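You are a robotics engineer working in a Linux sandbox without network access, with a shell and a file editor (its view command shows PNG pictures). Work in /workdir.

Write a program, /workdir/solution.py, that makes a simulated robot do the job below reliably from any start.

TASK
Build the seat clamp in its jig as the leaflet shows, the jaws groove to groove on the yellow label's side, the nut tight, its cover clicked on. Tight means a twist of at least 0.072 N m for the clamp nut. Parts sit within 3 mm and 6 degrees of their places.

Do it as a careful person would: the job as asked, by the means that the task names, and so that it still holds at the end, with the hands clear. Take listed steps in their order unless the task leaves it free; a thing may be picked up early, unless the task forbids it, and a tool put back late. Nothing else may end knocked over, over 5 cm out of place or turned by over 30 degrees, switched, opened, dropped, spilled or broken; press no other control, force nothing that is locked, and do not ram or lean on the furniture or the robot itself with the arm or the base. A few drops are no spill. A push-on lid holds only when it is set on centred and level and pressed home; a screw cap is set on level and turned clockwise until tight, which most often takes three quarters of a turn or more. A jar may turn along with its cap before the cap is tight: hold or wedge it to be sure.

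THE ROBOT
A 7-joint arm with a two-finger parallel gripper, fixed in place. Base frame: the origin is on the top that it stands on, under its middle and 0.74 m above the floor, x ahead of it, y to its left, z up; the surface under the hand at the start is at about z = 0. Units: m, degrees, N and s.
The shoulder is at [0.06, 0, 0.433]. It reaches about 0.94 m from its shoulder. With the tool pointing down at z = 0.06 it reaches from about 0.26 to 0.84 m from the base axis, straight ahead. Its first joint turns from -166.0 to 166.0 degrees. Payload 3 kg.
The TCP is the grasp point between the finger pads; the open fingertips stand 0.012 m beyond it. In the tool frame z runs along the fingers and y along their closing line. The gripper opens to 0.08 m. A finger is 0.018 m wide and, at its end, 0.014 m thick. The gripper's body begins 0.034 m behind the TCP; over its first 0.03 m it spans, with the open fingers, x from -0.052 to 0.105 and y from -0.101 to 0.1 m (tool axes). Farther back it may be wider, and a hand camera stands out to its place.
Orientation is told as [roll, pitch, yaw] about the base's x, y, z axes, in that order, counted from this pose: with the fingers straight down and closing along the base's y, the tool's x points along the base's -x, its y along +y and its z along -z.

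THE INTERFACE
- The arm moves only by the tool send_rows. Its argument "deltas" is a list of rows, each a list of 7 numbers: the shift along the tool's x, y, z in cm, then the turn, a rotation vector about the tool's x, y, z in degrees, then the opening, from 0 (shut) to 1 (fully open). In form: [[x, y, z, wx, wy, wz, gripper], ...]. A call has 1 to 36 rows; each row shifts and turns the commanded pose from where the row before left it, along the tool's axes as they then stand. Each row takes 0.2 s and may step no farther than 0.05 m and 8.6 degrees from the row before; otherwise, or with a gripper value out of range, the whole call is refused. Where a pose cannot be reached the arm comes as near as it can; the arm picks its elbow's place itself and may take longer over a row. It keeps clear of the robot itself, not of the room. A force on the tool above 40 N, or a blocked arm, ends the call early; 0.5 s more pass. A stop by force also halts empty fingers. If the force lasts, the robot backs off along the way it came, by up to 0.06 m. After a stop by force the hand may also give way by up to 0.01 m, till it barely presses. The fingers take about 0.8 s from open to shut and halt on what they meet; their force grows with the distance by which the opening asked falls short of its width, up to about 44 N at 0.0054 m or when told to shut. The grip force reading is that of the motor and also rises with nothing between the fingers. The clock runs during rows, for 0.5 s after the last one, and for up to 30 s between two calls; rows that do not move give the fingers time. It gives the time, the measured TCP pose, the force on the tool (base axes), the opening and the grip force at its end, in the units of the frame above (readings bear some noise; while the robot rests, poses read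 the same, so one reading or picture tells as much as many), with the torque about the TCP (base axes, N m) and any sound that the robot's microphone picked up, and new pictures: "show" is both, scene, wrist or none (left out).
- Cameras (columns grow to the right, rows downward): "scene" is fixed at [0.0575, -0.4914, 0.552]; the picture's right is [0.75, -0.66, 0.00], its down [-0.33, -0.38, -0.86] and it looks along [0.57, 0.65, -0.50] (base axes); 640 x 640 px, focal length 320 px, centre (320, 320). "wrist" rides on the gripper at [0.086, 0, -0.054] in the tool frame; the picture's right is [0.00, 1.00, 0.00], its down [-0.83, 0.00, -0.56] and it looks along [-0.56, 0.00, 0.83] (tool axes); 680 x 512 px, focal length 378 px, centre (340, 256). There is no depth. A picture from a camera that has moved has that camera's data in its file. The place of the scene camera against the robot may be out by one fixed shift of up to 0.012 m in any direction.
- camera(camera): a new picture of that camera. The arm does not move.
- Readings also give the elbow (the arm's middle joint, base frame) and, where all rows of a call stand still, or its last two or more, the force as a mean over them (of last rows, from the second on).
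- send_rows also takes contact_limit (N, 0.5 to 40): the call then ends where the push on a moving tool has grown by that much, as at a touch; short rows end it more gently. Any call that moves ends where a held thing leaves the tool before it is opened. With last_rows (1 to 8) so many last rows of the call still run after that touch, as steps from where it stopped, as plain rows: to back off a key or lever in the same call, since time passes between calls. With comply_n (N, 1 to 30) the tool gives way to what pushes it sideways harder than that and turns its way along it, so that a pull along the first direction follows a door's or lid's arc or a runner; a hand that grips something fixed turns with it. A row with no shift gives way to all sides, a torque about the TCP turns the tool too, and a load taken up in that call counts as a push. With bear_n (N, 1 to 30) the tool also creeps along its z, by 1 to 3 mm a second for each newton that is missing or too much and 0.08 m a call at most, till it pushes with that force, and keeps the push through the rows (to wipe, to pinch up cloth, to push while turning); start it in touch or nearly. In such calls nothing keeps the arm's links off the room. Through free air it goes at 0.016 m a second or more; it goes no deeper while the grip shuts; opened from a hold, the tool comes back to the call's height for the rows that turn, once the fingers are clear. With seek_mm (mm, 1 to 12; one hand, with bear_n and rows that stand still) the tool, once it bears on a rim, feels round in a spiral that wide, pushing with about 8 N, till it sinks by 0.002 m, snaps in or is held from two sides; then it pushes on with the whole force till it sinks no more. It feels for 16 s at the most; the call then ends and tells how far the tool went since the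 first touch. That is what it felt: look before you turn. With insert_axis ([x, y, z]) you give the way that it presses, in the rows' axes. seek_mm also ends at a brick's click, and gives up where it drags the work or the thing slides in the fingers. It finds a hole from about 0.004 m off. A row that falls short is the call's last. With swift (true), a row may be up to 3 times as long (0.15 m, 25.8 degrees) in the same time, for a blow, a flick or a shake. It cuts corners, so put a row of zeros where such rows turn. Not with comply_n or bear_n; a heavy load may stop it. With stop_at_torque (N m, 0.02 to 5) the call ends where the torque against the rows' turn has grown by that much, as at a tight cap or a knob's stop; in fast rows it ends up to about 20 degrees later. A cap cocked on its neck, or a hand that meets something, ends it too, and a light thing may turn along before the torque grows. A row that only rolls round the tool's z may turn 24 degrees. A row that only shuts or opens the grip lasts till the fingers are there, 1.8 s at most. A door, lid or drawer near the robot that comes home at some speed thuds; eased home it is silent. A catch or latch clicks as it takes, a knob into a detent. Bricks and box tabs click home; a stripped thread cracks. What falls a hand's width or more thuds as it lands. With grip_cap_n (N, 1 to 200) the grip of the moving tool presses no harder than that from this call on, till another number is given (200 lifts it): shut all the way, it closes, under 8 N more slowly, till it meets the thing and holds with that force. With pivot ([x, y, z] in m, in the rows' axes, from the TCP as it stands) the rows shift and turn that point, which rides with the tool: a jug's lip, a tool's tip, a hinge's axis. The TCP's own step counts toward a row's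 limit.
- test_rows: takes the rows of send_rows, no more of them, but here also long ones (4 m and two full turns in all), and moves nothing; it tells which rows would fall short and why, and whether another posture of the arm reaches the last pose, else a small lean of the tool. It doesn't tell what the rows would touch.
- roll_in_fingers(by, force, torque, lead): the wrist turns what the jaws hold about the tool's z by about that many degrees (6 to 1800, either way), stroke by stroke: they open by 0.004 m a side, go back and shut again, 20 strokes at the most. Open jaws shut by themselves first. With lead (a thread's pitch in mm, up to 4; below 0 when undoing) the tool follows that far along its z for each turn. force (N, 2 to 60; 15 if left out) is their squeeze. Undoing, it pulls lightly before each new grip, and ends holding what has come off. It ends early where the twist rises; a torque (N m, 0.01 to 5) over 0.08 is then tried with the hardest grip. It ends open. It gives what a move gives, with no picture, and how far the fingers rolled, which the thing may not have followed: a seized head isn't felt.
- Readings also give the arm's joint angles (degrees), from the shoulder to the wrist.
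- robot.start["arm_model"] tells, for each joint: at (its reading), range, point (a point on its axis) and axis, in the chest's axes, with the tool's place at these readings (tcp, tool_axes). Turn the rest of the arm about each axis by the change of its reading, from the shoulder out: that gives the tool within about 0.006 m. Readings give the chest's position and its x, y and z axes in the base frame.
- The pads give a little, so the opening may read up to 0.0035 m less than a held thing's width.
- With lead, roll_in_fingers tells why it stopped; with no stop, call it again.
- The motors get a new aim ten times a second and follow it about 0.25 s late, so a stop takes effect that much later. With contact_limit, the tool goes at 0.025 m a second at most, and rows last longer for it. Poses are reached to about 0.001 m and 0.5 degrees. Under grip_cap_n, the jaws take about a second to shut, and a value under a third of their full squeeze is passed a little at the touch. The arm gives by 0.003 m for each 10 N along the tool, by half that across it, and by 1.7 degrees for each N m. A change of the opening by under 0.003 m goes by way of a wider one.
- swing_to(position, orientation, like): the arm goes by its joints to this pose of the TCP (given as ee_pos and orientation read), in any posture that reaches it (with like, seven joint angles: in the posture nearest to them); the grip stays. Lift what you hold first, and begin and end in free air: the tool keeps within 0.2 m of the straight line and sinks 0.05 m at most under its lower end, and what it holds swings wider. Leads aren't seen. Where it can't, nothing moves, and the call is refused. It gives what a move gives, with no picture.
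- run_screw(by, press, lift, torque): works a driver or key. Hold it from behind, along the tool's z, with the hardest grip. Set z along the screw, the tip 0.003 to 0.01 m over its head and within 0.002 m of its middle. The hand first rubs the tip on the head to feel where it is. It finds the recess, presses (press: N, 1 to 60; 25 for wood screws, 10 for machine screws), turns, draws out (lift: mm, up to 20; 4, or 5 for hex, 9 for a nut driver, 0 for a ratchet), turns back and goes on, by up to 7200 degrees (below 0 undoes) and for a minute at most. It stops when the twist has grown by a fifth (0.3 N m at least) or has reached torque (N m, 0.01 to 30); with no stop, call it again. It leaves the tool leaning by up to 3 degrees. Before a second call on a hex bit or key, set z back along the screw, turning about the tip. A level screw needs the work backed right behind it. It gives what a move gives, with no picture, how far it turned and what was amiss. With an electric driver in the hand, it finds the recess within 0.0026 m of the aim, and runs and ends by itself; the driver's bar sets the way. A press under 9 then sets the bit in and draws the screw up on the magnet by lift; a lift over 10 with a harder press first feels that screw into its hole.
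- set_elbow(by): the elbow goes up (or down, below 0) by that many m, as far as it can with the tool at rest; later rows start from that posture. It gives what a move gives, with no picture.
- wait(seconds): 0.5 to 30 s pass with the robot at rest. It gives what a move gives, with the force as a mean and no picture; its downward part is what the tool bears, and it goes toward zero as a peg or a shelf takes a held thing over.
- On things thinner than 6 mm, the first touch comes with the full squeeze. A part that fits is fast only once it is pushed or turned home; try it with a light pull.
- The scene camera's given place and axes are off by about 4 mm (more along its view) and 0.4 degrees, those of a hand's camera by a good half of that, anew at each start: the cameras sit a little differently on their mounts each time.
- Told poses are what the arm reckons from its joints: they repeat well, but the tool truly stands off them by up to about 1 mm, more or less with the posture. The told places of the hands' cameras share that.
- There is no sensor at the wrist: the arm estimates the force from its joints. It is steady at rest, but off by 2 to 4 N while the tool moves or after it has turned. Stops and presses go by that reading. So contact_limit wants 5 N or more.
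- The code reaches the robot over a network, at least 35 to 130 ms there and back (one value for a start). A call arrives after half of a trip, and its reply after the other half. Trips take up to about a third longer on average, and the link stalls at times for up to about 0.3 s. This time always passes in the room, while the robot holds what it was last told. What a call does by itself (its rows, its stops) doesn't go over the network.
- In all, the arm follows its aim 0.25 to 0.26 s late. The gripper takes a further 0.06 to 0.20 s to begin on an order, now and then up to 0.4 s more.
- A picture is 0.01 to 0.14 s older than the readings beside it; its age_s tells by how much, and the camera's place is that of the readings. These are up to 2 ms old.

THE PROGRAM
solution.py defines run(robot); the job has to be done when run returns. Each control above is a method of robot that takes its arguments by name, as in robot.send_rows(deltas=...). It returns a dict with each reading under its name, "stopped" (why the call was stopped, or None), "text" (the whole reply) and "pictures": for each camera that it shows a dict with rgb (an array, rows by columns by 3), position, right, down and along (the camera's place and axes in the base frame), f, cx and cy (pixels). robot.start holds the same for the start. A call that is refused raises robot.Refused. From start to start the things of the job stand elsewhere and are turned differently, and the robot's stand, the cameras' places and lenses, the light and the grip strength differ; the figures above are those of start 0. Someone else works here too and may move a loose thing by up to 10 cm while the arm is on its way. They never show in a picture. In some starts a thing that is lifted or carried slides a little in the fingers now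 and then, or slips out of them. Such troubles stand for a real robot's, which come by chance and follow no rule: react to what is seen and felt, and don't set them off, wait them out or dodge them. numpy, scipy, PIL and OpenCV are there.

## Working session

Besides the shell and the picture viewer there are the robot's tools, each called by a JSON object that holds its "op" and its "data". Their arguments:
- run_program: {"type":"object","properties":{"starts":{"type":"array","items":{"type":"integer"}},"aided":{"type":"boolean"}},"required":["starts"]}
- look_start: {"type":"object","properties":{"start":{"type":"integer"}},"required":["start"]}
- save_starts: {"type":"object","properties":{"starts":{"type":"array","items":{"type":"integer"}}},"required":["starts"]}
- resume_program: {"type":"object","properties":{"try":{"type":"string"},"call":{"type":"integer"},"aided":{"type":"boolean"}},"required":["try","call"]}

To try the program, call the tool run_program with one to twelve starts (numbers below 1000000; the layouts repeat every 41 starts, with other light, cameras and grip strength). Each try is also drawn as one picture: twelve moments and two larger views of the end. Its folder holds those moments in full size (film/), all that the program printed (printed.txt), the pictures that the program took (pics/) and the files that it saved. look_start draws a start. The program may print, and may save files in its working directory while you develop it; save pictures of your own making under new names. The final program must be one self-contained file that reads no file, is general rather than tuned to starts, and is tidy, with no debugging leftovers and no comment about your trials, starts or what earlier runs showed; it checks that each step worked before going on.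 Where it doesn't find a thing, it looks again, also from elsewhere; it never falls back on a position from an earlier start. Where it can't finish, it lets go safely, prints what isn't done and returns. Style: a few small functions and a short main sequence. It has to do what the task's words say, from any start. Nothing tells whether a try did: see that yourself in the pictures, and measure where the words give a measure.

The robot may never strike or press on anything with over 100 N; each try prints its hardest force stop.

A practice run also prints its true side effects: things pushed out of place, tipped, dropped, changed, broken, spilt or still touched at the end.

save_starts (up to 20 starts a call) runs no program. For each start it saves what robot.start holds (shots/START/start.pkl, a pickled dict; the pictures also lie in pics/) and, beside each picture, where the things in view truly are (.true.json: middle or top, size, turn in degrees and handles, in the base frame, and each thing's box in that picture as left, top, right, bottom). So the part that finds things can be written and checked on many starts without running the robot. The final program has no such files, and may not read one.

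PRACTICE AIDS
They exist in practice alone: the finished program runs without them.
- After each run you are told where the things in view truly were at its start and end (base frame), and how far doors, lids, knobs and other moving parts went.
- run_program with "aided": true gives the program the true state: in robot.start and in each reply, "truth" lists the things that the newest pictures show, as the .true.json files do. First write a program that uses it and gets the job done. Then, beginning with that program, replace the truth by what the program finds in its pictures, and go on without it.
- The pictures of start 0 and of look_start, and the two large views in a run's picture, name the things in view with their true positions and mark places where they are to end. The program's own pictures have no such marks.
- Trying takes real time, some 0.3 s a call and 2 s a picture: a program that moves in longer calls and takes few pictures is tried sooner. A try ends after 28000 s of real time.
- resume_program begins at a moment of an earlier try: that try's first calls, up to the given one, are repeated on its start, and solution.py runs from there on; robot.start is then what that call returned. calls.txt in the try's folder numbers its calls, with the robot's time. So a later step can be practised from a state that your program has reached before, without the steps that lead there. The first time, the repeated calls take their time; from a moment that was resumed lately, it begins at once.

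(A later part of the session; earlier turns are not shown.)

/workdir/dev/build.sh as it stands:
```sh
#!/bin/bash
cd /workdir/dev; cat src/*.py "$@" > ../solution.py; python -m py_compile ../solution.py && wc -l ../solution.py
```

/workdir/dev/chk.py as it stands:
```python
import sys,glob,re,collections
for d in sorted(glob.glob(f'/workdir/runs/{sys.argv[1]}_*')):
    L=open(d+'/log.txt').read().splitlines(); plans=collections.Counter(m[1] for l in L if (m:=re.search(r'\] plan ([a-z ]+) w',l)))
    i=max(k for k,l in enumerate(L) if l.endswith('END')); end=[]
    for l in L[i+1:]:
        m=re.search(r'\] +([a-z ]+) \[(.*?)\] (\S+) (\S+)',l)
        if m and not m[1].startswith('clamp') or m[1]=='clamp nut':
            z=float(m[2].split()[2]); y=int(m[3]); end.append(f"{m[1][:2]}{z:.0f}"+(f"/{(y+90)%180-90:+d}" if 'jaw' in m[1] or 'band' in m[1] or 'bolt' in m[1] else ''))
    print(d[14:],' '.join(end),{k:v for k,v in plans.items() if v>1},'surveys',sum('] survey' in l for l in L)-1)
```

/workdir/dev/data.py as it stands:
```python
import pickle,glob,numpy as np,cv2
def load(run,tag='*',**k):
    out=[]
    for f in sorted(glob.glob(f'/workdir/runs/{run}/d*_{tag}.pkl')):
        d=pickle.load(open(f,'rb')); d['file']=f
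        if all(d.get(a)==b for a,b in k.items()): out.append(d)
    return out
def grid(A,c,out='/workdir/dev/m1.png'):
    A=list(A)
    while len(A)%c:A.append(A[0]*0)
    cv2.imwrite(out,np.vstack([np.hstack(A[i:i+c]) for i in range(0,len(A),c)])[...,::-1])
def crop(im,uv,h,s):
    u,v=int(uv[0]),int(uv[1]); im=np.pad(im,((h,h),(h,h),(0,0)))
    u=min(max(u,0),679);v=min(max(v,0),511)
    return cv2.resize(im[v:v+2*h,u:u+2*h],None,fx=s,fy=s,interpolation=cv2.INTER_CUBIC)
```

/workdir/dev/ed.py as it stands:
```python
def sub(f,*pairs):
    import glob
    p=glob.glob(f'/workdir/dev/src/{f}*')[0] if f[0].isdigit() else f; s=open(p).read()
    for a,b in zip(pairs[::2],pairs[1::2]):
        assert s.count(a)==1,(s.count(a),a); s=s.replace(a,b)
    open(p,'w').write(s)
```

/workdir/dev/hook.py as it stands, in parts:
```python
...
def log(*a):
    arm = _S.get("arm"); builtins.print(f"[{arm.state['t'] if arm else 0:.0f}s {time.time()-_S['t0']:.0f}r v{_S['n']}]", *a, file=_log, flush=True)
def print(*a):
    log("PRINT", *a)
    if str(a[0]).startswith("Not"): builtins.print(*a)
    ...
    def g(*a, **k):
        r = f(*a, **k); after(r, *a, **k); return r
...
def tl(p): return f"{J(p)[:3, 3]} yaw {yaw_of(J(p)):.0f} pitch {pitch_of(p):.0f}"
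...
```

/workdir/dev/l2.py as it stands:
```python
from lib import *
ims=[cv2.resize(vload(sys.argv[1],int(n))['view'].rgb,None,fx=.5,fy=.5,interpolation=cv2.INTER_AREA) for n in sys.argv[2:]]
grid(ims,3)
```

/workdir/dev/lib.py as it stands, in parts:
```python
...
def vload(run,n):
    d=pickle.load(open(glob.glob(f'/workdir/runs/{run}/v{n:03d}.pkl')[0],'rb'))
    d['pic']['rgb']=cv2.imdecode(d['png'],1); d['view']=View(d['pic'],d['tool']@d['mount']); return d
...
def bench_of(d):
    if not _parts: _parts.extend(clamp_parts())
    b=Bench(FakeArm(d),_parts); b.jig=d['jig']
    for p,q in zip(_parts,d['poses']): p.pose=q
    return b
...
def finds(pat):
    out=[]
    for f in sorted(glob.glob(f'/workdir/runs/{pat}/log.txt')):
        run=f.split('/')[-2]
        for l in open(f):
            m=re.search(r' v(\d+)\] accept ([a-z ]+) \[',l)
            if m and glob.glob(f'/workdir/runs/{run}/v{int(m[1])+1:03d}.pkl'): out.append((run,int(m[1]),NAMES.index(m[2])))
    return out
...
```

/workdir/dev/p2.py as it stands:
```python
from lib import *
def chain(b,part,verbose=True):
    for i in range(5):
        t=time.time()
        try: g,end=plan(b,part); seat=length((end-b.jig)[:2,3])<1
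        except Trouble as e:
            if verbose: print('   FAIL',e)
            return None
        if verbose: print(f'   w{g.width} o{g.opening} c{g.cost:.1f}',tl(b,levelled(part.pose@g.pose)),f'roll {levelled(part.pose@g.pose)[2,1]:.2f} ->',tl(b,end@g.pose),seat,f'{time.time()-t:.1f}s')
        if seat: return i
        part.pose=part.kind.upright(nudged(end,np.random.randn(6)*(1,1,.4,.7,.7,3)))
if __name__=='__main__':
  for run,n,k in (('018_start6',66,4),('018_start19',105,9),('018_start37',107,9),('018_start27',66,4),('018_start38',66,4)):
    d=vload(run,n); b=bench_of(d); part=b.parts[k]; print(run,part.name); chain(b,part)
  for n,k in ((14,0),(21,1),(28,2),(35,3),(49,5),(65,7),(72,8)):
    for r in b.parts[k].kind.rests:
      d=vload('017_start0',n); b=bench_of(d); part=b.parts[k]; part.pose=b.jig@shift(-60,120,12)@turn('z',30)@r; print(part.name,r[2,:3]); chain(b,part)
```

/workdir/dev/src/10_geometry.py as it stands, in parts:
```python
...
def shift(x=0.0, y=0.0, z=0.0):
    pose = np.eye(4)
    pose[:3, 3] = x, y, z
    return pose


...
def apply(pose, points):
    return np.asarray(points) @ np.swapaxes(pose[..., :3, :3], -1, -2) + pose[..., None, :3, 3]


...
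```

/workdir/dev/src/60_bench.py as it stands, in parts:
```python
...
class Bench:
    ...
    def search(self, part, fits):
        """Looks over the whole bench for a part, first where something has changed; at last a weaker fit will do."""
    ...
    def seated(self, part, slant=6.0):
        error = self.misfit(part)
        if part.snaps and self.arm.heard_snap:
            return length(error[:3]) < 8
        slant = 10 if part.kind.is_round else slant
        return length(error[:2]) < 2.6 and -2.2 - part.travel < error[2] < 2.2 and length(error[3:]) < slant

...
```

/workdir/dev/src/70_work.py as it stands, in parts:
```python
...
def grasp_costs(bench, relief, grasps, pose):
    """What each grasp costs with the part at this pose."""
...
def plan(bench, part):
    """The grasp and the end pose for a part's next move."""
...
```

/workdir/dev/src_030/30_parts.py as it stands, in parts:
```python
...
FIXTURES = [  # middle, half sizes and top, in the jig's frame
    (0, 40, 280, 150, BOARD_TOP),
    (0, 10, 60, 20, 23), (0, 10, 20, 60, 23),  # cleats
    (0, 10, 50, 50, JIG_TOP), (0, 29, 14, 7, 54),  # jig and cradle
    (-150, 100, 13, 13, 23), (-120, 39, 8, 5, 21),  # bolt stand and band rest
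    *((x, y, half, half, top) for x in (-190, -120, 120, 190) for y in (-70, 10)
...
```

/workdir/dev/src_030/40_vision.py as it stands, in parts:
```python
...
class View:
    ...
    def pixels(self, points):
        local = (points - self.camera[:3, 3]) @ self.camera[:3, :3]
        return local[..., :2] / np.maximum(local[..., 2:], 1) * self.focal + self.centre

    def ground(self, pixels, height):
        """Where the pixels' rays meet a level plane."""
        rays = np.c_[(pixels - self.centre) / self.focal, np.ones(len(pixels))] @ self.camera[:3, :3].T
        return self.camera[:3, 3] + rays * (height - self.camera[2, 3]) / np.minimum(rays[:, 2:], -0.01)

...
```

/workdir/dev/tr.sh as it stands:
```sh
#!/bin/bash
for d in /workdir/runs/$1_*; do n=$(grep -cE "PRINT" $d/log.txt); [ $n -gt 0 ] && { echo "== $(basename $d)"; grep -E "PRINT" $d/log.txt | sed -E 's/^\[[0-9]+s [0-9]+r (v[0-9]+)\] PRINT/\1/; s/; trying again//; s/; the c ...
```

{"op": "run_program", "data": {"starts": [306,395,308,208], "aided": true}}

```text
start 306: the program ran to its end; ended at 581 s after 315 calls; force stops 0; side effects: none; picture: runs/037_start306/film.png
truly, at the start (base frame, m): square bolt middle [0.718, 0.201, 0.049], turned -135.0 degrees; washer middle [0.576, 0.3, 0.025], turned -135.0 degrees; black jaw middle [0.624, 0.351, 0.028], turned -135.0 degrees; silver jaw middle [0.681, 0.295, 0.028], turned 45.0 degrees; post band middle [0.565, 0.046, 0.024], turned -41.0 degrees; silver jaw middle [0.412, 0.026, 0.028], turned -135.0 degrees; black jaw middle [0.356, 0.083, 0.028], turned 45.0 degrees; washer middle [0.407, 0.131, 0.025], turned -135.0 degrees; clamp nut middle [0.463, 0.074, 0.028], turned -135.0 degrees; nut cover middle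 [0.266, -0.015, 0.007], turned 72.0 degrees; clamp jig middle [0.548, 0.159, 0.033], turned -135.0 degrees; clamp work board middle [0.569, 0.138, 0.015], turned -135.0 degrees
truly, at the end (base frame, m): square bolt middle [0.718, 0.201, 0.049], turned -135.0 degrees; washer middle [0.576, 0.3, 0.025], turned -135.0 degrees; black jaw middle [0.624, 0.351, 0.028], turned -135.0 degrees; silver jaw middle [0.681, 0.295, 0.028], turned 45.0 degrees; post band middle [0.431, 0.181, 0.024], turned -135.0 degrees; silver jaw middle [0.412, 0.026, 0.028], turned -135.0 degrees; black jaw middle [0.356, 0.083, 0.028], turned 45.0 degrees; nut cover middle [0.524, 0.275, 0.019], turned -32.0 degrees; clamp jig middle [0.548, 0.159, 0.033], turned -135.0 degrees; clamp work board middle [0.569, 0.138, 0.015], turned -135.0 degrees; clamp leaflet middle [0.736, -0.084, 0.133], turned -133.0 degrees; yellow cloth middle [0.925, 0.463, 0.018], its own corners [[0.816, 0.519, 0.001], [0.904, 0.478, 0.001], [1.075, 0.447, 0.001], [0.9, 0.424, 0.055]], 21% lying open

start 395: the program ran to its end; ended at 583 s after 317 calls; force stops 0; side effects: none; picture: runs/037_start395/film.png
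truly, at the start (base frame, m): square bolt middle [0.237, -0.612, 0.049], turned 135.0 degrees; washer middle [0.336, -0.47, 0.025], turned 135.0 degrees; black jaw middle [0.387, -0.518, 0.028], turned 135.0 degrees; silver jaw middle [0.33, -0.575, 0.028], turned -45.0 degrees; post band middle [0.086, -0.478, 0.024], turned -7.0 degrees; silver jaw middle [0.062, -0.306, 0.028], turned 135.0 degrees; black jaw middle [0.118, -0.25, 0.028], turned -45.0 degrees; washer middle [0.166, -0.3, 0.025], turned 135.0 degrees; clamp nut middle [0.11, -0.357, 0.028], turned 135.0 degrees; nut cover middle [0.252, -0.162, 0.007], turned -151.0 degrees; clamp leaflet middle [-0.009, -0.673, 0.133], turned 134.0 degrees; clamp jig middle [0.195, -0.442, 0.033], turned 135.0 degrees; clamp work board middle [0.173, -0.463, 0.015], turned 135.0 degrees
truly, at the end (base frame, m): square bolt middle [0.237, -0.612, 0.049], turned 135.0 degrees; washer middle [0.336, -0.47, 0.025], turned 135.0 degrees; black jaw middle [0.387, -0.518, 0.028], turned 135.0 degrees; silver jaw middle [0.33, -0.575, 0.028], turned -45.0 degrees; silver jaw middle [0.062, -0.306, 0.028], turned 135.0 degrees; black jaw middle [0.118, -0.25, 0.028], turned -45.0 degrees; washer middle [0.166, -0.3, 0.025], turned 135.0 degrees; nut cover middle [0.428, -0.379, 0.007], turned -112.0 degrees; clamp jig middle [0.195, -0.442, 0.033], turned 135.0 degrees; clamp work board middle [0.173, -0.463, 0.015], turned 135.0 degrees; yellow cloth middle [0.499, -0.819, 0.018], its own corners [[0.555, -0.71, 0.001], [0.514, -0.798, 0.001], [0.483, -0.969, 0.001], [0.46, -0.794, 0.055]], 21% lying open

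start 308: the program ran to its end; ended at 648 s after 359 calls; force stops 0; side effects: none; picture: runs/037_start308/film.png
truly, at the start (base frame, m): square bolt middle [0.6, -0.265, 0.049], turned -180.0 degrees; washer middle [0.57, -0.095, 0.025], turned 180.0 degrees; black jaw middle [0.64, -0.093, 0.028], turned -180.0 degrees; silver jaw middle [0.64, -0.173, 0.028], turned 0.0 degrees; post band middle [0.374, -0.011, 0.012], turned -107.0 degrees; silver jaw middle [0.26, -0.173, 0.028], turned 180.0 degrees; black jaw middle [0.26, -0.093, 0.028], turned 0.0 degrees; washer middle [0.33, -0.095, 0.025], turned 180.0 degrees; clamp nut middle [0.33, -0.175, 0.028], turned 180.0 degrees; nut cover middle [0.549, -0.158, 0.019], turned 161.0 degrees; clamp leaflet middle [0.393, -0.483, 0.133], turned -179.0 degrees; clamp jig middle [0.45, -0.175, 0.033], turned 180.0 degrees; clamp work board middle [0.45, -0.205, 0.015], turned 180.0 degrees
truly, at the end (base frame, m): square bolt middle [0.6, -0.265, 0.049], turned 180.0 degrees; post band middle [0.366, 0.036, 0.012], turned 0.0 degrees; silver jaw middle [0.26, -0.173, 0.028], turned 180.0 degrees; black jaw middle [0.26, -0.093, 0.028], turned 0.0 degrees; washer middle [0.33, -0.095, 0.025], turned 180.0 degrees; nut cover middle [0.571, 0.035, 0.007], turned -18.0 degrees; clamp jig middle [0.45, -0.175, 0.033], turned 180.0 degrees; clamp work board middle [0.45, -0.205, 0.015], turned 180.0 degrees; yellow cloth middle [0.932, -0.226, 0.018], its own corners [[0.894, -0.11, 0.001], [0.927, -0.201, 0.001], [1.026, -0.344, 0.001], [0.886, -0.237, 0.055]], 21% lying open

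start 208: the program ran to its end; ended at 626 s after 345 calls; force stops 0; side effects: none; picture: runs/037_start208/film.png
truly, at the start (base frame, m): square bolt middle [0.315, 0.65, 0.049], turned -90.0 degrees; washer middle [0.145, 0.62, 0.025], turned -90.0 degrees; black jaw middle [0.143, 0.69, 0.028], turned -90.0 degrees; silver jaw middle [0.223, 0.69, 0.028], turned 90.0 degrees; post band middle [0.082, 0.39, 0.012], turned 127.0 degrees; silver jaw middle [0.223, 0.31, 0.028], turned -90.0 degrees; black jaw middle [0.143, 0.31, 0.028], turned 90.0 degrees; washer middle [0.145, 0.38, 0.025], turned -90.0 degrees; nut cover middle [0.393, 0.461, 0.019], turned 137.0 degrees; clamp leaflet middle [0.523, 0.499, 0.133], turned -90.0 degrees; clamp jig middle [0.225, 0.5, 0.033], turned -90.0 degrees; clamp work board middle [0.255, 0.5, 0.015], turned -90.0 degrees
truly, at the end (base frame, m): square bolt middle [0.315, 0.65, 0.049], turned -90.0 degrees; washer middle [0.145, 0.62, 0.025], turned -90.0 degrees; black jaw middle [0.143, 0.69, 0.028], turned -90.0 degrees; silver jaw middle [0.223, 0.69, 0.028], turned 90.0 degrees; post band middle [0.123, 0.434, 0.024], turned -90.0 degrees; silver jaw middle [0.223, 0.31, 0.028], turned -90.0 degrees; black jaw middle [0.143, 0.31, 0.028], turned 90.0 degrees; washer middle [0.145, 0.38, 0.025], turned -90.0 degrees; nut cover middle [0.42, 0.449, 0.007], turned 125.0 degrees; clamp leaflet middle [0.527, 0.5, 0.133], turned -90.0 degrees; clamp work board middle [0.255, 0.5, 0.015], turned -90.0 degrees; clamp jig middle [0.225, 0.5, 0.033], turned -90.0 degrees
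```

```bash
cd /workdir/dev; for d in ../runs/037_*; do echo $d; grep -E "===|PRINT|no place" $d/log.txt | sed -E 's/^\[[0-9]+s [0-9]+r //; s/(HIDDEN [a-z]+) \[[^]]*\]/\1/' | cut -c1-70 | paste - - ; done; cat > lf.py <<'E'
from lib import *
for dd in sorted(glob.glob(f'/workdir/runs/{sys.argv[1]}')):
    o=[]
    for f in sorted(glob.glob(dd+'/v*.pkl'))[6:]:
        d=pickle.load(open(f,'rb'))
        for t in d['truth']:
            if t['name']=='clamp leaflet' and (not o or o[-1][0]!=t['centre']): o.append((t['centre'],f[-8:-4],apply(inv(d['jig']),np.array(t['centre'])*1000)[0].round().tolist()))
    if len(o)>1: print(dd[14:],[x[1:] for x in o])
E
python lf.py '03[3-7]_*'
```

```text
../runs/037_start208
v16] === HIDDEN cover [344.6 141.2   6.9]	v28] === FETCHED cover
v31] === HIDDEN cover [ 70.  -36.8  18.9]	v37] === FETCHED cover
v40] === HIDDEN band [67.8 48.8 23.1]	v46] === FETCHED band
v49] === HIDDEN band [-58.2 175.   23.3]	v55] === FETCHED band
v58] === HIDDEN cover [ 45.7 209.    6.9]	v64] PRINT cover: the fingers met something
v67] PRINT cover: the fingers met something	v70] PRINT cover: the fingers met something
v70] === FAILED cover	
../runs/037_start306
v16] === HIDDEN cover [301.3 137.8   6.9]	v28] === FETCHED cover
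v31] === HIDDEN cover [-67.   65.6  19.1]	v37] === FETCHED cover
v40] === HIDDEN band [68.2 47.5 23.1]	v46] === FETCHED band
v49] === HIDDEN band [-160.1  180.1   23.6]	v55] === FETCHED band
v58] === HIDDEN cover [149.7 211.    7.1]	v64] === FETCHED cover
../runs/037_start308
v16] PRINT cover: the fingers met something	v19] PRINT cover: the fingers met something
v22] === HIDDEN cover [324.7 162.    7.1]	v34] === FETCHED cover
v37] === HIDDEN cover [-67.  -55.7  18.8]	v43] === FETCHED cover
v46] === HIDDEN band [ 78.7 -24.7  23.4]	v52] === FETCHED band
v55] === HIDDEN band [193.4 175.1  23. ]	v61] === FETCHED band
v64] === HIDDEN cover [ 73.7 211.    7. ]	v70] PRINT cover: it has moved
v73] === FETCHED cover	
../runs/037_start395
v17] === HIDDEN cover [310.6 148.4   6.4]	v29] === FETCHED cover
v32] === HIDDEN cover [ 67.  -58.5  18.4]	v38] === FETCHED cover
v41] === HIDDEN band [-69.1 -30.7  22.6]	v47] === FETCHED band
v50] === HIDDEN band [149.9 212.5  10.9]	v56] === FETCHED band
v59] === HIDDEN cover [-86.4 211.    6.5]	v65] === FETCHED cover
037_start208 [('v007', [0.0, 309.0, 133.0]), ('v059', [-1.0, 313.0, 133.0])]
037_start306 [('v007', [42.0, 305.0, 133.0]), ('v059', [39.0, 315.0, 133.0])]
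037_start308 [('v007', [57.0, 318.0, 133.0]), ('v065', [56.0, 319.0, 133.0])]
037_start395 [('v007', [-21.0, 319.0, 133.0]), ('v051', [-19.0, 320.0, 133.0])]
```

```bash
cd /workdir/dev; awk '/ v(6[3-9]|70)\]/' ../runs/037_start208/log.txt | grep -E "accept|plan|lower" | cut -c1-170; echo; awk '/ v(1[5-9]|2[0-2])\]/' ../runs/037_start308/log.txt | grep -E "accept|plan|lower" | cut -c1-170; python l2.py 037_start208 62 63 64 67 70; mv m1.png m2.png;  python l2.py 037_start308 14 16 19; python -c "
import cv2,numpy as np
a,b=cv2.imread('m2.png'),cv2.imread('m1.png'); cv2.imwrite('m1.png',np.vstack([a,b]))"
```

```text
[532s 567r v63] accept cover [0.39, 0.39, 0.36, 0.36] [ 50.2 205.9   6.6] misfit [-90.1  -0.    0.   -0. ] ERR [-0.2 -0.  -0.6] tilt 0/0 tyaw -145
[532s 581r v63] plan cover w 23.4 38.4 cost 1.4 [ 50.4 207.7  18. ] yaw 85 pitch -25 -> [ -0.9   1.6 108.1] yaw 120 pitch -25
[555s 590r v64] lower 5.5 err [-0.5 -0.2] z 23.1  the tool changed by as much a 
[568s 601r v66] accept cover [0.48, 0.41] [ 50.5 205.2   6.7] misfit [-90.    0.4   0.2   0. ] ERR [ 0.  -0.7 -0.5] tilt 0/0 tyaw -145
[568s 614r v66] plan cover w 23.4 38.4 cost 1.4 [ 50.6 205.   18.2] yaw -76 pitch 35 -> [ -0.1   0.1 108.2] yaw 120 pitch 35
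[592s 625r v67] lower 6.6 err [0.1 0.4] z 24.7  the tool changed by as much a 
[606s 637r v69] accept cover [0.47, 0.39] [ 50.3 205.4   6.7] misfit [-90.    0.7   0.3   0. ] ERR [-0.2 -0.4 -0.4] tilt 1/0 tyaw -145
[606s 649r v69] plan cover w 23.4 38.4 cost 1.4 [ 50.  207.1  18.1] yaw 102 pitch -26 -> [ -0.9   1.6 108.1] yaw 120 pitch -25
[625s 658r v70] lower 10.2 err [-0.3  0.6] z 28.0  the tool changed by as much a 

[78s 85r v15] accept cover [0.5, 0.41] [-99.1  -6.6  18.9] misfit [-77.8   0.6  -0.6  -0. ] ERR [-0.2  0.2 -0.2] tilt 1/0 tyaw -19
[88s 93r v16] lower 8.2 err [-0.  -0.3] z 36.4  the tool changed by as much a 
[101s 104r v18] accept cover [0.5, 0.41] [-99.4  -6.7  18.9] misfit [-77.8   0.9  -1.1  -0. ] ERR [-0.5  0.1 -0.2] tilt 1/0 tyaw -19
[112s 115r v19] lower 11.9 err [ 0.6 -0. ] z 40.1  the tool changed by as much a 
[123s 127r v21] accept cover [0.5, 0.43] [-99.2  -6.8  19.1] misfit [-77.6   1.4  -1.2  -0. ] ERR [-0.2  0.1 -0. ] tilt 2/0 tyaw -19
[133s 136r v22] lower -0.3 err [-0.6 -0.1] z 29.2  
[147s 153r v22] lower 1.5 err [ 0.3 -3.3] z 19.4  
```

View /workdir/dev/m1.png

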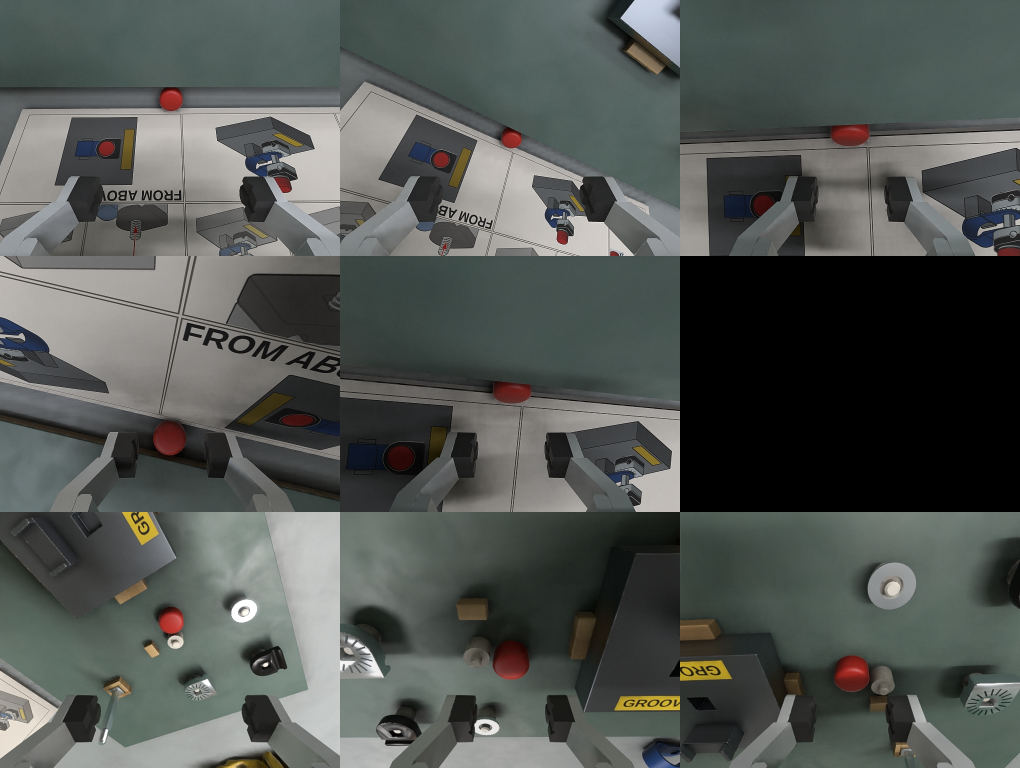

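```bash
cd /workdir/dev; cat > l3.py <<'E'
from lib import *
ims=[]
for run,n in (('037_start308',14),('037_start308',16),('037_start308',19)):
    d=vload(run,n); v=d['view']; im=cv2.resize(v.rgb,None,fx=2,fy=2)
    for x,y,hx,hy,top in FIXTURES[1:]:
        P=v.pixels(apply(d['jig'],np.array([(x+a*hx,y+b*hy,top) for a,b in ((1,1),(1,-1),(-1,-1),(-1,1))])))
        cv2.polylines(im,[(P*2+.5).round().astype('i4')],True,(0,255,0))
    c=(v.pixels(apply(d['jig'],(-115,10,24)))[0]*2).astype(int); ims.append(crop(im,c,170,1))
grid(ims,3)
import json
Y=[]
for f in glob.glob('/workdir/runs/03[0-5]_*/log.txt'):
    m=re.search(r'clamp leaflet \[(.*?)\] (\S+)',open(f).read())
    if m: Y.append(float(m[1].split()[1]))
print(np.percentile(Y,[0,25,50,75,100]))
d=vload('037_start208',62); print(apply(inv(d['jig']),d['view'].ground(np.array([[340,218.],[100,218],[600,218]]),2)))
E
python l3.py
```

```text
[304.1  309.45 312.3  316.05 323.2 ]
[[ 51.02 219.48   2.18]
 [182.45 219.5    2.16]
 [-92.1  219.47   2.2 ]]
```

View /workdir/dev/m1.png

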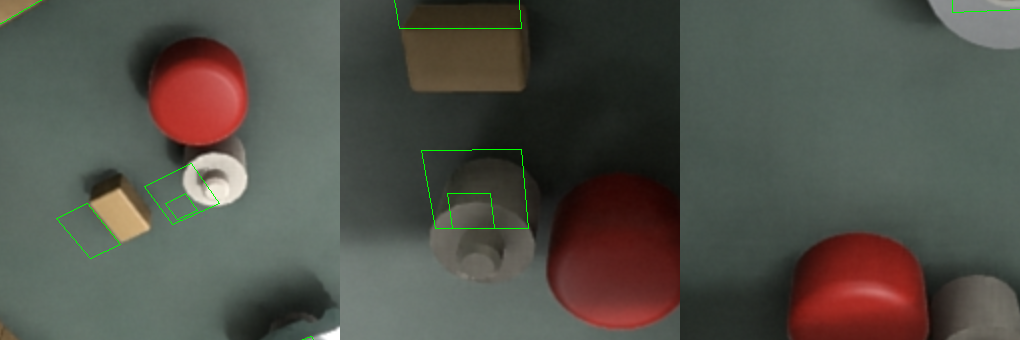

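```bash
cd /workdir/dev; cat > e3.py <<'E'
from ed import sub
sub('30','''FIXTURES = [''','''PEGS = ((-190, -70), (-190, 10), (-120, -70), (-120, 0), (120, -70), (120, 10), (190, -70), (190, 10))
FIXTURES = [''','(-120, 39, 8, 5, 21)','(-120, 29, 8, 5, 21)','''    *((x, y, half, half, top) for x in (-190, -120, 120, 190) for y in (-70, 10)
      for half, top in ((7, 24), (3, 29))),  # pegs and their pins
''','''    *((x, y, half, half, top) for x, y in PEGS for half, top in ((7, 24), (3, 29))),  # pegs and their pins
''')
sub('60','np.where(y > 228, np.minimum((y - 210) * 1.73, 270), 0)','np.clip((y - 214) * 1.6, 0, 270)')
E
python e3.py; cat > l3.py <<'E'
from lib import *
ims=[]
for run in ('035_start394','034_start308'):
  f=sorted(glob.glob(f'/workdir/runs/{run}/v*.pkl'))[-1]
  d=vload(run,int(f[-7:-4])); v=d['view']; im=cv2.resize(v.rgb,None,fx=2,fy=2)
  for x,y,hx,hy,top in FIXTURES:
        P=v.pixels(apply(d['jig'],np.array([(x+a*hx,y+b*hy,top) for a,b in ((1,1),(1,-1),(-1,-1),(-1,1))])))
        cv2.polylines(im,[(P*2+.5).round().astype('i4')],True,(0,255,0))
  ims.append(im[260:780,80:1280])
grid(ims,1)
E
python l3.py
```

```text
(no output)
```

View /workdir/dev/m1.png

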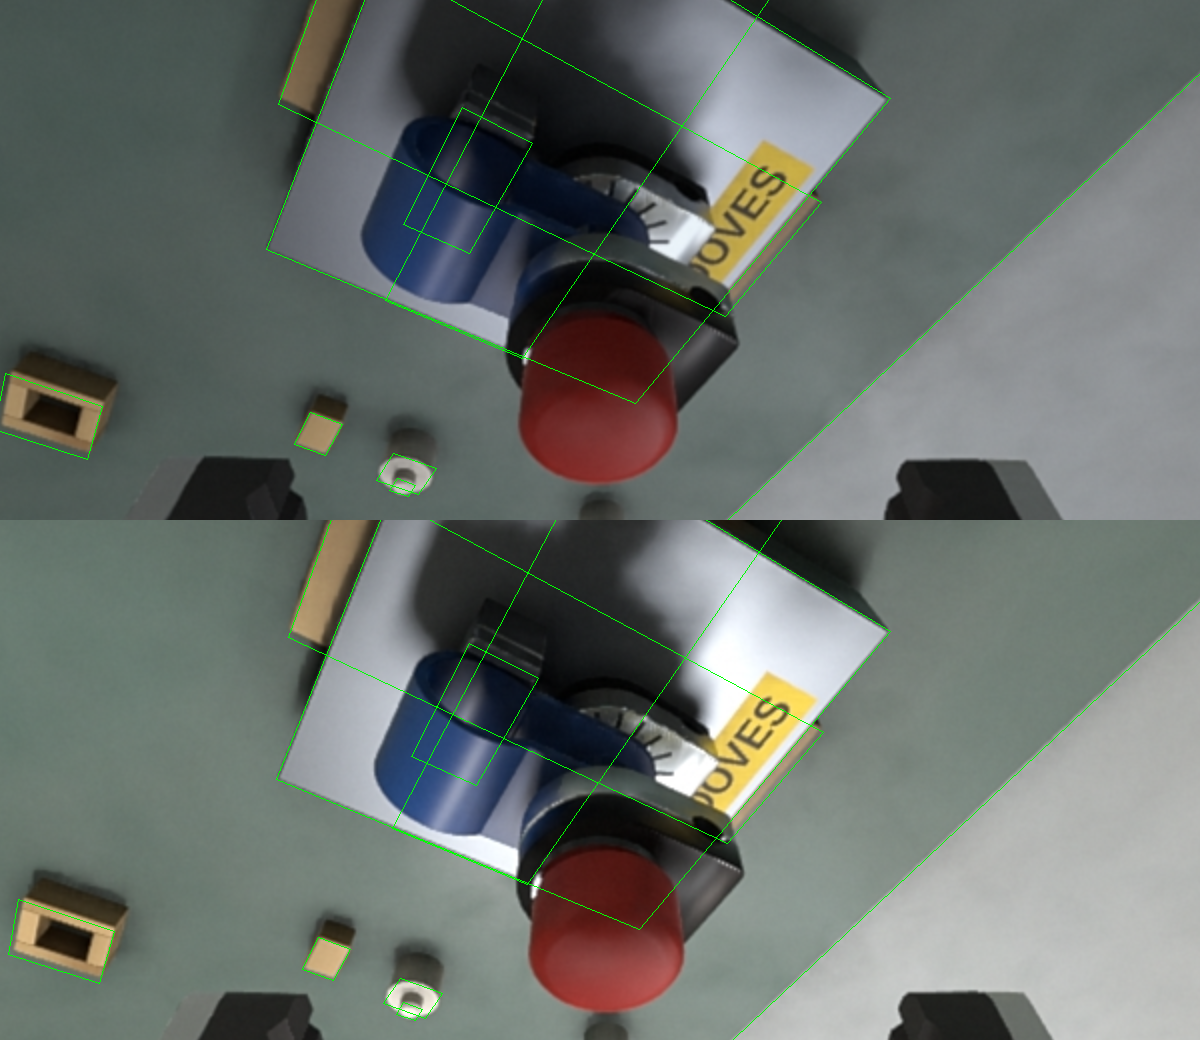

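```bash
cd /workdir/dev; cat > e3.py <<'E'
from ed import sub
sub('60','np.clip((y - 214) * 1.6, 0, 270)','np.where(y > 228, np.minimum((y - 210) * 1.73, 270), 0)')
E
python e3.py; ./build.sh hook.py
```

```text
1333 ../solution.py
```

{"op": "run_program", "data": {"starts": [513,511,524,526,527,531,532,520], "aided": true}}

```text
start 513: the program ran to its end; ended at 1000 s after 529 calls; force stops 0; side effects: none; picture: runs/038_start513/film.png
truly, at the start (base frame, m): square bolt middle [0.6, -0.265, 0.049], turned -180.0 degrees; washer middle [0.57, -0.095, 0.025], turned 180.0 degrees; black jaw middle [0.64, -0.093, 0.028], turned -180.0 degrees; silver jaw middle [0.64, -0.173, 0.028], turned 0.0 degrees; post band middle [0.374, -0.011, 0.012], turned -107.0 degrees; silver jaw middle [0.26, -0.173, 0.028], turned 180.0 degrees; black jaw middle [0.26, -0.093, 0.028], turned 0.0 degrees; nut cover middle [0.549, -0.158, 0.019], turned 161.0 degrees; clamp jig middle [0.45, -0.175, 0.033], turned 180.0 degrees; clamp work board middle [0.45, -0.205, 0.015], turned 180.0 degrees
truly, at the end (base frame, m): silver jaw middle [0.45, -0.163, 0.047], turned -1.0 degrees; post band middle [0.451, -0.181, 0.061], turned -179.0 degrees; black jaw middle [0.45, -0.163, 0.083], turned 0.0 degrees; nut cover middle [0.45, -0.165, 0.097], turned -91.0 degrees; clamp jig middle [0.45, -0.175, 0.033], turned 180.0 degrees; clamp work board middle [0.45, -0.205, 0.015], turned 180.0 degrees; clamp leaflet middle [0.393, -0.483, 0.133], turned -179.0 degrees

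start 511: the program ran to its end; ended at 885 s after 470 calls; force stops 0; side effects: none; picture: runs/038_start511/film.png
truly, at the start (base frame, m): square bolt middle [0.718, 0.201, 0.049], turned -135.0 degrees; washer middle [0.576, 0.3, 0.025], turned -135.0 degrees; black jaw middle [0.624, 0.351, 0.028], turned -135.0 degrees; silver jaw middle [0.681, 0.295, 0.028], turned 45.0 degrees; post band middle [0.565, 0.046, 0.024], turned -41.0 degrees; silver jaw middle [0.412, 0.026, 0.028], turned -135.0 degrees; black jaw middle [0.356, 0.083, 0.028], turned 45.0 degrees; washer middle [0.407, 0.131, 0.025], turned -135.0 degrees; clamp nut middle [0.463, 0.074, 0.028], turned -135.0 degrees; nut cover middle [0.266, -0.015, 0.007], turned 72.0 degrees
truly, at the end (base frame, m): silver jaw middle [0.54, 0.167, 0.047], turned 44.0 degrees; post band middle [0.552, 0.155, 0.061], turned -135.0 degrees; black jaw middle [0.54, 0.167, 0.083], turned 44.0 degrees; nut cover middle [0.541, 0.166, 0.097], turned 171.0 degrees; clamp jig middle [0.548, 0.159, 0.033], turned -135.0 degrees; clamp work board middle [0.569, 0.138, 0.015], turned -135.0 degrees; clamp leaflet middle [0.727, -0.079, 0.133], turned -135.0 degrees

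start 524: the program ran to its end; ended at 958 s after 504 calls; force stops 1, the hardest at 40 N; side effects: none; picture: runs/038_start524/film.png
truly, at the start (base frame, m): square bolt middle [0.612, 0.378, 0.049], turned -135.0 degrees; washer middle [0.47, 0.477, 0.025], turned -135.0 degrees; black jaw middle [0.518, 0.528, 0.028], turned -135.0 degrees; silver jaw middle [0.575, 0.472, 0.028], turned 45.0 degrees; post band middle [0.48, 0.436, 0.024], turned -49.0 degrees; silver jaw middle [0.306, 0.203, 0.028], turned -135.0 degrees; black jaw middle [0.25, 0.259, 0.028], turned 45.0 degrees; washer middle [0.301, 0.308, 0.025], turned -135.0 degrees; clamp nut middle [0.357, 0.251, 0.028], turned -135.0 degrees; nut cover middle [0.603, 0.327, 0.019], turned 39.0 degrees; clamp leaflet middle [0.647, 0.121, 0.133], turned -134.0 degrees; clamp work board middle [0.463, 0.315, 0.015], turned -135.0 degrees; clamp jig middle [0.442, 0.336, 0.033], turned -135.0 degrees
truly, at the end (base frame, m): black jaw middle [0.434, 0.344, 0.04], turned -134.0 degrees; silver jaw middle [0.434, 0.344, 0.047], turned 46.0 degrees; post band middle [0.447, 0.331, 0.061], turned -134.0 degrees; silver jaw middle [0.434, 0.344, 0.075], turned -136.0 degrees; black jaw middle [0.434, 0.344, 0.083], turned 45.0 degrees; nut cover middle [0.435, 0.343, 0.097], turned 71.0 degrees; clamp jig middle [0.442, 0.336, 0.033], turned -135.0 degrees; clamp work board middle [0.463, 0.315, 0.015], turned -135.0 degrees; clamp leaflet middle [0.647, 0.121, 0.133], turned -134.0 degrees

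start 526: the program ran to its end; ended at 814 s after 424 calls; force stops 0; side effects: none; picture: runs/038_start526/film.png
truly, at the start (base frame, m): square bolt middle [0.6, -0.265, 0.049], turned -180.0 degrees; washer middle [0.57, -0.095, 0.025], turned 180.0 degrees; black jaw middle [0.64, -0.093, 0.028], turned 180.0 degrees; silver jaw middle [0.64, -0.173, 0.028], turned 0.0 degrees; post band middle [0.651, -0.025, 0.012], turned -129.0 degrees; silver jaw middle [0.26, -0.173, 0.028], turned 180.0 degrees; black jaw middle [0.26, -0.093, 0.028], turned 0.0 degrees; washer middle [0.33, -0.095, 0.025], turned 180.0 degrees; clamp nut middle [0.33, -0.175, 0.028], turned 180.0 degrees; nut cover middle [0.227, -0.272, 0.019], turned -52.0 degrees; clamp leaflet middle [0.427, -0.476, 0.133], turned -179.0 degrees; clamp work board middle [0.45, -0.205, 0.015], turned 180.0 degrees; clamp jig middle [0.45, -0.175, 0.033], turned 180.0 degrees
truly, at the end (base frame, m): silver jaw middle [0.45, -0.163, 0.047], turned 0.0 degrees; post band middle [0.451, -0.181, 0.061], turned -178.0 degrees; silver jaw middle [0.451, -0.163, 0.075], turned 178.0 degrees; black jaw middle [0.451, -0.163, 0.083], turned -2.0 degrees; nut cover middle [0.45, -0.165, 0.097], turned -42.0 degrees; clamp jig middle [0.45, -0.175, 0.033], turned 180.0 degrees; clamp work board middle [0.45, -0.205, 0.015], turned 180.0 degrees; clamp leaflet middle [0.427, -0.476, 0.133], turned -179.0 degrees

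start 527: the program ran to its end; ended at 773 s after 412 calls; force stops 0; side effects: none; picture: runs/038_start527/film.png
truly, at the start (base frame, m): square bolt middle [0.682, 0.307, 0.049], turned -135.0 degrees; washer middle [0.541, 0.406, 0.025], turned -135.0 degrees; black jaw middle [0.589, 0.457, 0.028], turned -135.0 degrees; silver jaw middle [0.646, 0.401, 0.028], turned 45.0 degrees; post band middle [0.449, 0.099, 0.024], turned 34.0 degrees; silver jaw middle [0.377, 0.132, 0.028], turned -135.0 degrees; black jaw middle [0.32, 0.189, 0.028], turned 45.0 degrees; washer middle [0.371, 0.237, 0.025], turned -135.0 degrees; clamp nut middle [0.428, 0.18, 0.028], turned -135.0 degrees; nut cover middle [0.336, 0.341, 0.007], turned -170.0 degrees; clamp jig middle [0.513, 0.265, 0.033], turned -135.0 degrees; clamp work board middle [0.534, 0.244, 0.015], turned -135.0 degrees; clamp leaflet middle [0.716, 0.045, 0.133], turned -135.0 degrees
truly, at the end (base frame, m): silver jaw middle [0.504, 0.273, 0.047], turned 43.0 degrees; post band middle [0.517, 0.261, 0.061], turned -134.0 degrees; black jaw middle [0.504, 0.273, 0.083], turned 45.0 degrees; nut cover middle [0.505, 0.272, 0.097], turned 170.0 degrees; clamp jig middle [0.513, 0.265, 0.033], turned -135.0 degrees; clamp work board middle [0.534, 0.244, 0.015], turned -135.0 degrees; clamp leaflet middle [0.716, 0.045, 0.133], turned -135.0 degrees

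start 531: the program ran to its end; ended at 908 s after 468 calls; force stops 0; side effects: none; picture: runs/038_start531/film.png
truly, at the start (base frame, m): square bolt middle [0.718, 0.202, 0.049], turned -135.0 degrees; washer middle [0.576, 0.301, 0.025], turned -135.0 degrees; black jaw middle [0.624, 0.351, 0.028], turned -135.0 degrees; silver jaw middle [0.681, 0.295, 0.028], turned 45.0 degrees; post band middle [0.75, 0.25, 0.024], turned -141.0 degrees; silver jaw middle [0.412, 0.026, 0.028], turned -135.0 degrees; black jaw middle [0.356, 0.083, 0.028], turned 45.0 degrees; washer middle [0.407, 0.131, 0.025], turned -135.0 degrees; clamp nut middle [0.463, 0.074, 0.028], turned -135.0 degrees; nut cover middle [0.281, 0.156, 0.007], turned -55.0 degrees; clamp jig middle [0.548, 0.159, 0.033], turned -135.0 degrees; clamp work board middle [0.569, 0.138, 0.015], turned -135.0 degrees
truly, at the end (base frame, m): silver jaw middle [0.54, 0.168, 0.047], turned 44.0 degrees; post band middle [0.553, 0.155, 0.061], turned -134.0 degrees; black jaw middle [0.54, 0.167, 0.083], turned 46.0 degrees; nut cover middle [0.541, 0.166, 0.097], turned -105.0 degrees; clamp jig middle [0.548, 0.159, 0.033], turned -135.0 degrees; clamp work board middle [0.569, 0.138, 0.015], turned -135.0 degrees; clamp leaflet middle [0.755, -0.062, 0.133], turned -134.0 degrees

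start 532: the program ran to its end; ended at 794 s after 419 calls; force stops 0; side effects: none; picture: runs/038_start532/film.png
truly, at the start (base frame, m): square bolt middle [0.647, 0.201, 0.049], turned -135.0 degrees; washer middle [0.506, 0.3, 0.025], turned -135.0 degrees; black jaw middle [0.554, 0.351, 0.028], turned -135.0 degrees; silver jaw middle [0.61, 0.295, 0.028], turned 45.0 degrees; post band middle [0.736, 0.233, 0.024], turned 59.0 degrees; silver jaw middle [0.342, 0.026, 0.028], turned -135.0 degrees; black jaw middle [0.285, 0.083, 0.028], turned 45.0 degrees; washer middle [0.336, 0.131, 0.025], turned -135.0 degrees; nut cover middle [0.561, 0.272, 0.019], turned -149.0 degrees; clamp jig middle [0.477, 0.159, 0.033], turned -135.0 degrees; clamp work board middle [0.499, 0.138, 0.015], turned -135.0 degrees; clamp leaflet middle [0.747, 0.009, 0.133], turned -136.0 degrees
truly, at the end (base frame, m): silver jaw middle [0.469, 0.167, 0.047], turned 45.0 degrees; post band middle [0.482, 0.155, 0.061], turned -134.0 degrees; black jaw middle [0.469, 0.168, 0.083], turned 45.0 degrees; nut cover middle [0.47, 0.166, 0.097], turned 114.0 degrees; clamp jig middle [0.477, 0.159, 0.033], turned -135.0 degrees; clamp work board middle [0.499, 0.138, 0.015], turned -135.0 degrees; clamp leaflet middle [0.747, 0.009, 0.133], turned -136.0 degrees

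start 520: the program ran to its end; ended at 785 s after 418 calls; force stops 0; side effects: none; picture: runs/038_start520/film.png
truly, at the start (base frame, m): square bolt middle [0.682, 0.307, 0.049], turned -135.0 degrees; washer middle [0.541, 0.406, 0.025], turned -135.0 degrees; black jaw middle [0.589, 0.457, 0.028], turned -135.0 degrees; silver jaw middle [0.646, 0.401, 0.028], turned 45.0 degrees; post band middle [0.755, 0.352, 0.024], turned 56.0 degrees; silver jaw middle [0.377, 0.132, 0.028], turned -135.0 degrees; black jaw middle [0.32, 0.189, 0.028], turned 45.0 degrees; washer middle [0.371, 0.237, 0.025], turned -135.0 degrees; clamp nut middle [0.428, 0.18, 0.028], turned -135.0 degrees; nut cover middle [0.234, 0.231, 0.007], turned -97.0 degrees; clamp jig middle [0.513, 0.265, 0.033], turned -135.0 degrees; clamp work board middle [0.534, 0.244, 0.015], turned -135.0 degrees
truly, at the end (base frame, m): silver jaw middle [0.504, 0.274, 0.047], turned 43.0 degrees; post band middle [0.518, 0.261, 0.061], turned -134.0 degrees; black jaw middle [0.504, 0.273, 0.083], turned 47.0 degrees; nut cover middle [0.505, 0.272, 0.097], turned -165.0 degrees; clamp jig middle [0.513, 0.265, 0.033], turned -135.0 degrees; clamp work board middle [0.534, 0.244, 0.015], turned -135.0 degrees; clamp leaflet middle [0.703, 0.028, 0.133], turned -136.0 degrees
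```

```bash
cd /workdir/dev; ./tr.sh 038 | cut -c1-240; python chk.py 038; grep -B5 -A8 "at 40 N" ../runs/038_start524/log.txt | cut -c1-220
```

```text
== 038_start511
  1 v92 cover: it sits too badly in the fingers
== 038_start513
  1 v58 upper black jaw: stopped in row 12: the held thing left the tool
  1 v70 upper black jaw: stopped in row 8: the held thing left the tool
== 038_start524
  1 v24 lower washer: stopped in row 1: the held thing left the tool
  1 v60 upper silver jaw: stopped in row 3: the held thing left the tool
  1 v84 nut: stopped in row 1: the force on the tool passed its limit at 40 N (the readings are from after
== 038_start531
  1 v30 lower black jaw: stopped in row 8: the held thing left the tool
038_start511 sq61/-2 wa35 bl40/-1 si47/-1 po61/+0 si75/-1 bl83/-1 wa87 nu97 {'cover': 3} surveys 0
038_start513 sq61/-2 bl40/+0 si47/-1 po61/+1 si75/+1 bl83/+0 wa87 nu97 {'upper black jaw': 5} surveys 1
038_start520 sq62/-3 wa36 bl41/-1 si48/-2 po62/+1 si76/+2 bl84/+2 wa88 nu98 {} surveys 0
038_start524 sq61/+88 wa35 bl40/+1 si47/+1 po61/+1 si75/-1 bl83/+0 wa87 cl92 nu97 {'lower washer': 2, 'lower black jaw': 2, 'upper silver jaw': 2, 'nut': 2} surveys 0
038_start526 sq61/-2 bl40/-1 si47/+0 po61/+2 si75/-2 bl83/-2 wa87 nu97 {} surveys 0
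038_start527 sq61/-2 wa35 bl40/-2 si47/-2 po61/+1 si75/+0 bl83/+0 wa87 cl92 nu97 {} surveys 0
038_start531 sq61/-2 bl40/+0 si47/-1 po61/+1 si75/+0 bl83/+1 wa87 nu97 {'lower black jaw': 2} surveys 1
038_start532 sq61/-2 wa35 bl40/-3 si47/+0 po61/+1 si75/+0 bl83/+0 wa87 nu97 {} surveys 0
[592s 796r v79] lower -0.0 err [0.2 0.2] z 99.5  
[603s 807r v81] accept upper washer [0.51, 0.48] [ 0.4 -0.7 87.6] misfit [ 0.2  0.7  1.3 -0. ] ERR [-0.3 -0.3  0.5] tilt 1/1 tyaw -59
[612s 816r v83] accept nut [0.59, 0.21] [120.2  10.8  28.3] misfit [-71.7   0.5   1.1  -0. ] ERR [0.  0.2 0.2] tilt 1/0 tyaw 0
[612s 820r v83] plan nut w 13.0 28.0 cost 0.0 [120.4  10.7  38.6] yaw 150 pitch -1 -> [ -0.   -0.  110.3] yaw 120 pitch 0
[623s 827r v84] lower -1.0 err [1.  0.3] z 37.5  
[624s 830r v84] STOP stopped in row 1: the force on the tool passed its limit at 40 N (the readings are from af [119.5  10.6  38.2] yaw 149 pitch -1 [43.0, 38.2, 6.0, 145.4, 44.1, -6.1, -10.6] 
[624s 830r v84] PRINT nut: stopped in row 1: the force on the tool passed its limit at 40 N (the readings are from after the stop); the commanded pose is now the measured one; trying again
[635s 845r v84] lower 1.3 err [ 0.1 -0.5] z 15.2  
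[649s 859r v86] accept nut [0.5, 0.21] [ -19.9 -198.7    4.3] misfit [-95.7  -0.2   0.8   0. ] ERR [ 0.1 -0.2  0.2] tilt 1/0 tyaw -60
[649s 862r v86] plan nut w 13.0 28.0 cost 0.0 [ -19.8 -198.6   14.6] yaw 150 pitch -1 -> [ -0.   -0.  110.3] yaw 120 pitch 0
[659s 869r v87] lower -0.4 err [ 1.  -0.2] z 14.1  
[662s 873r v87] picked 12.2 43.9 [-0.8 -0.   0.2]
[667s 883r v88] hold [-0.1 -0.1  0. ] [-0.  -0.1 -0. ] ERR [-0.  -0.8  0.5] tilt 0/0 tyaw -90 jig [434.9 343.2]
[669s 887r v89] hold [-0.1 -0.   0. ] [-0.  -0.1 -0. ] ERR [-0.3 -0.3  0.1] tilt 0/0 tyaw -90 jig [434.7 343.2]
[673s 896r v89] lower 2.4 err [ 0.2 -0.2] z 109.9  the tool changed by as much a 
```

```bash
cd /workdir/dev; cat > p8.py <<'E'
from p2 import *
for run,n,k in finds(sys.argv[1]):
    d=vload(run,n+1); b=bench_of(d); part=b.parts[k]; part.failed_grips=[]
    if n<14 or b.seated(part) or (len(sys.argv)>2 and k!=9): continue
    try: g,e=plan(b,part); print(run[9:],n,part.name,g.width,g.opening,round(g.cost,1),'->',tl(b,e@g.pose))
    except Trouble as t: print(run,n,part.name,t)
E
export OMP_NUM_THREADS=1
go(){ (python p8.py '038_start51[13]' > $1a; python p8.py 035_start406 c >> $1a) & (python p8.py '038_start524' > $1b; python p8.py 033_start211 >> $1b); wait; cat $1a $1b > $1; }
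go /tmp/old
cat > e3.py <<'E'
from ed import sub
sub('70','''    costs = fitting = np.where(grasps.for_fitting, [grasp_costs(bench, relief, grasps, end) for end in seats], np.inf)
''','''    with_margin = [grasp_costs(bench, relief, grasps, shift(z=-1) @ end) for end in seats]
    costs = fitting = np.where(grasps.for_fitting, with_margin, np.inf)
''')
E
python e3.py; go /tmp/new; wc -l /tmp/new; diff /tmp/old /tmp/new
```

```text
59 /tmp/new
12c12
< 511 89 cover 23.4 38.4 1.0 -> [ -8.6   5.  101.3] yaw 150 pitch 65
---
> 511 89 cover 23.4 38.4 1.0 -> [ -5.   -8.6 101.3] yaw -120 pitch 65
24c24
< 513 78 upper black jaw 30.0 45.0 0.0 -> [ 0.  -0.3 92.8] yaw -90 pitch -65
---
> 513 78 upper black jaw 30.0 45.0 0.4 -> [ 0.   3.3 94.5] yaw -90 pitch -65
30c30
< 406 92 cover 23.4 38.4 1.0 -> [ -8.6  -5.  101.3] yaw -150 pitch 65
---
> 406 92 cover 23.4 38.4 1.0 -> [  0.  -10.  101.3] yaw -90 pitch 65
58c58
< 211 98 cover 23.4 38.4 1.0 -> [-10.    0.  101.3] yaw -180 pitch 65
---
> 211 98 cover 23.4 38.4 1.0 -> [  5.    8.6 101.3] yaw -120 pitch -65
```

```bash
cd /workdir/dev; ./build.sh; awk 'length>120' ../solution.py; python -m pyflakes ../solution.py 2>&1 | head -5; md5sum ../solution.py; cp ../solution.py solution_039.py
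```

```text
1276 ../solution.py
python3.13: No module named pyflakes
ff3e77d1111e75716c7d76b7a9aa9003  ../solution.py
```

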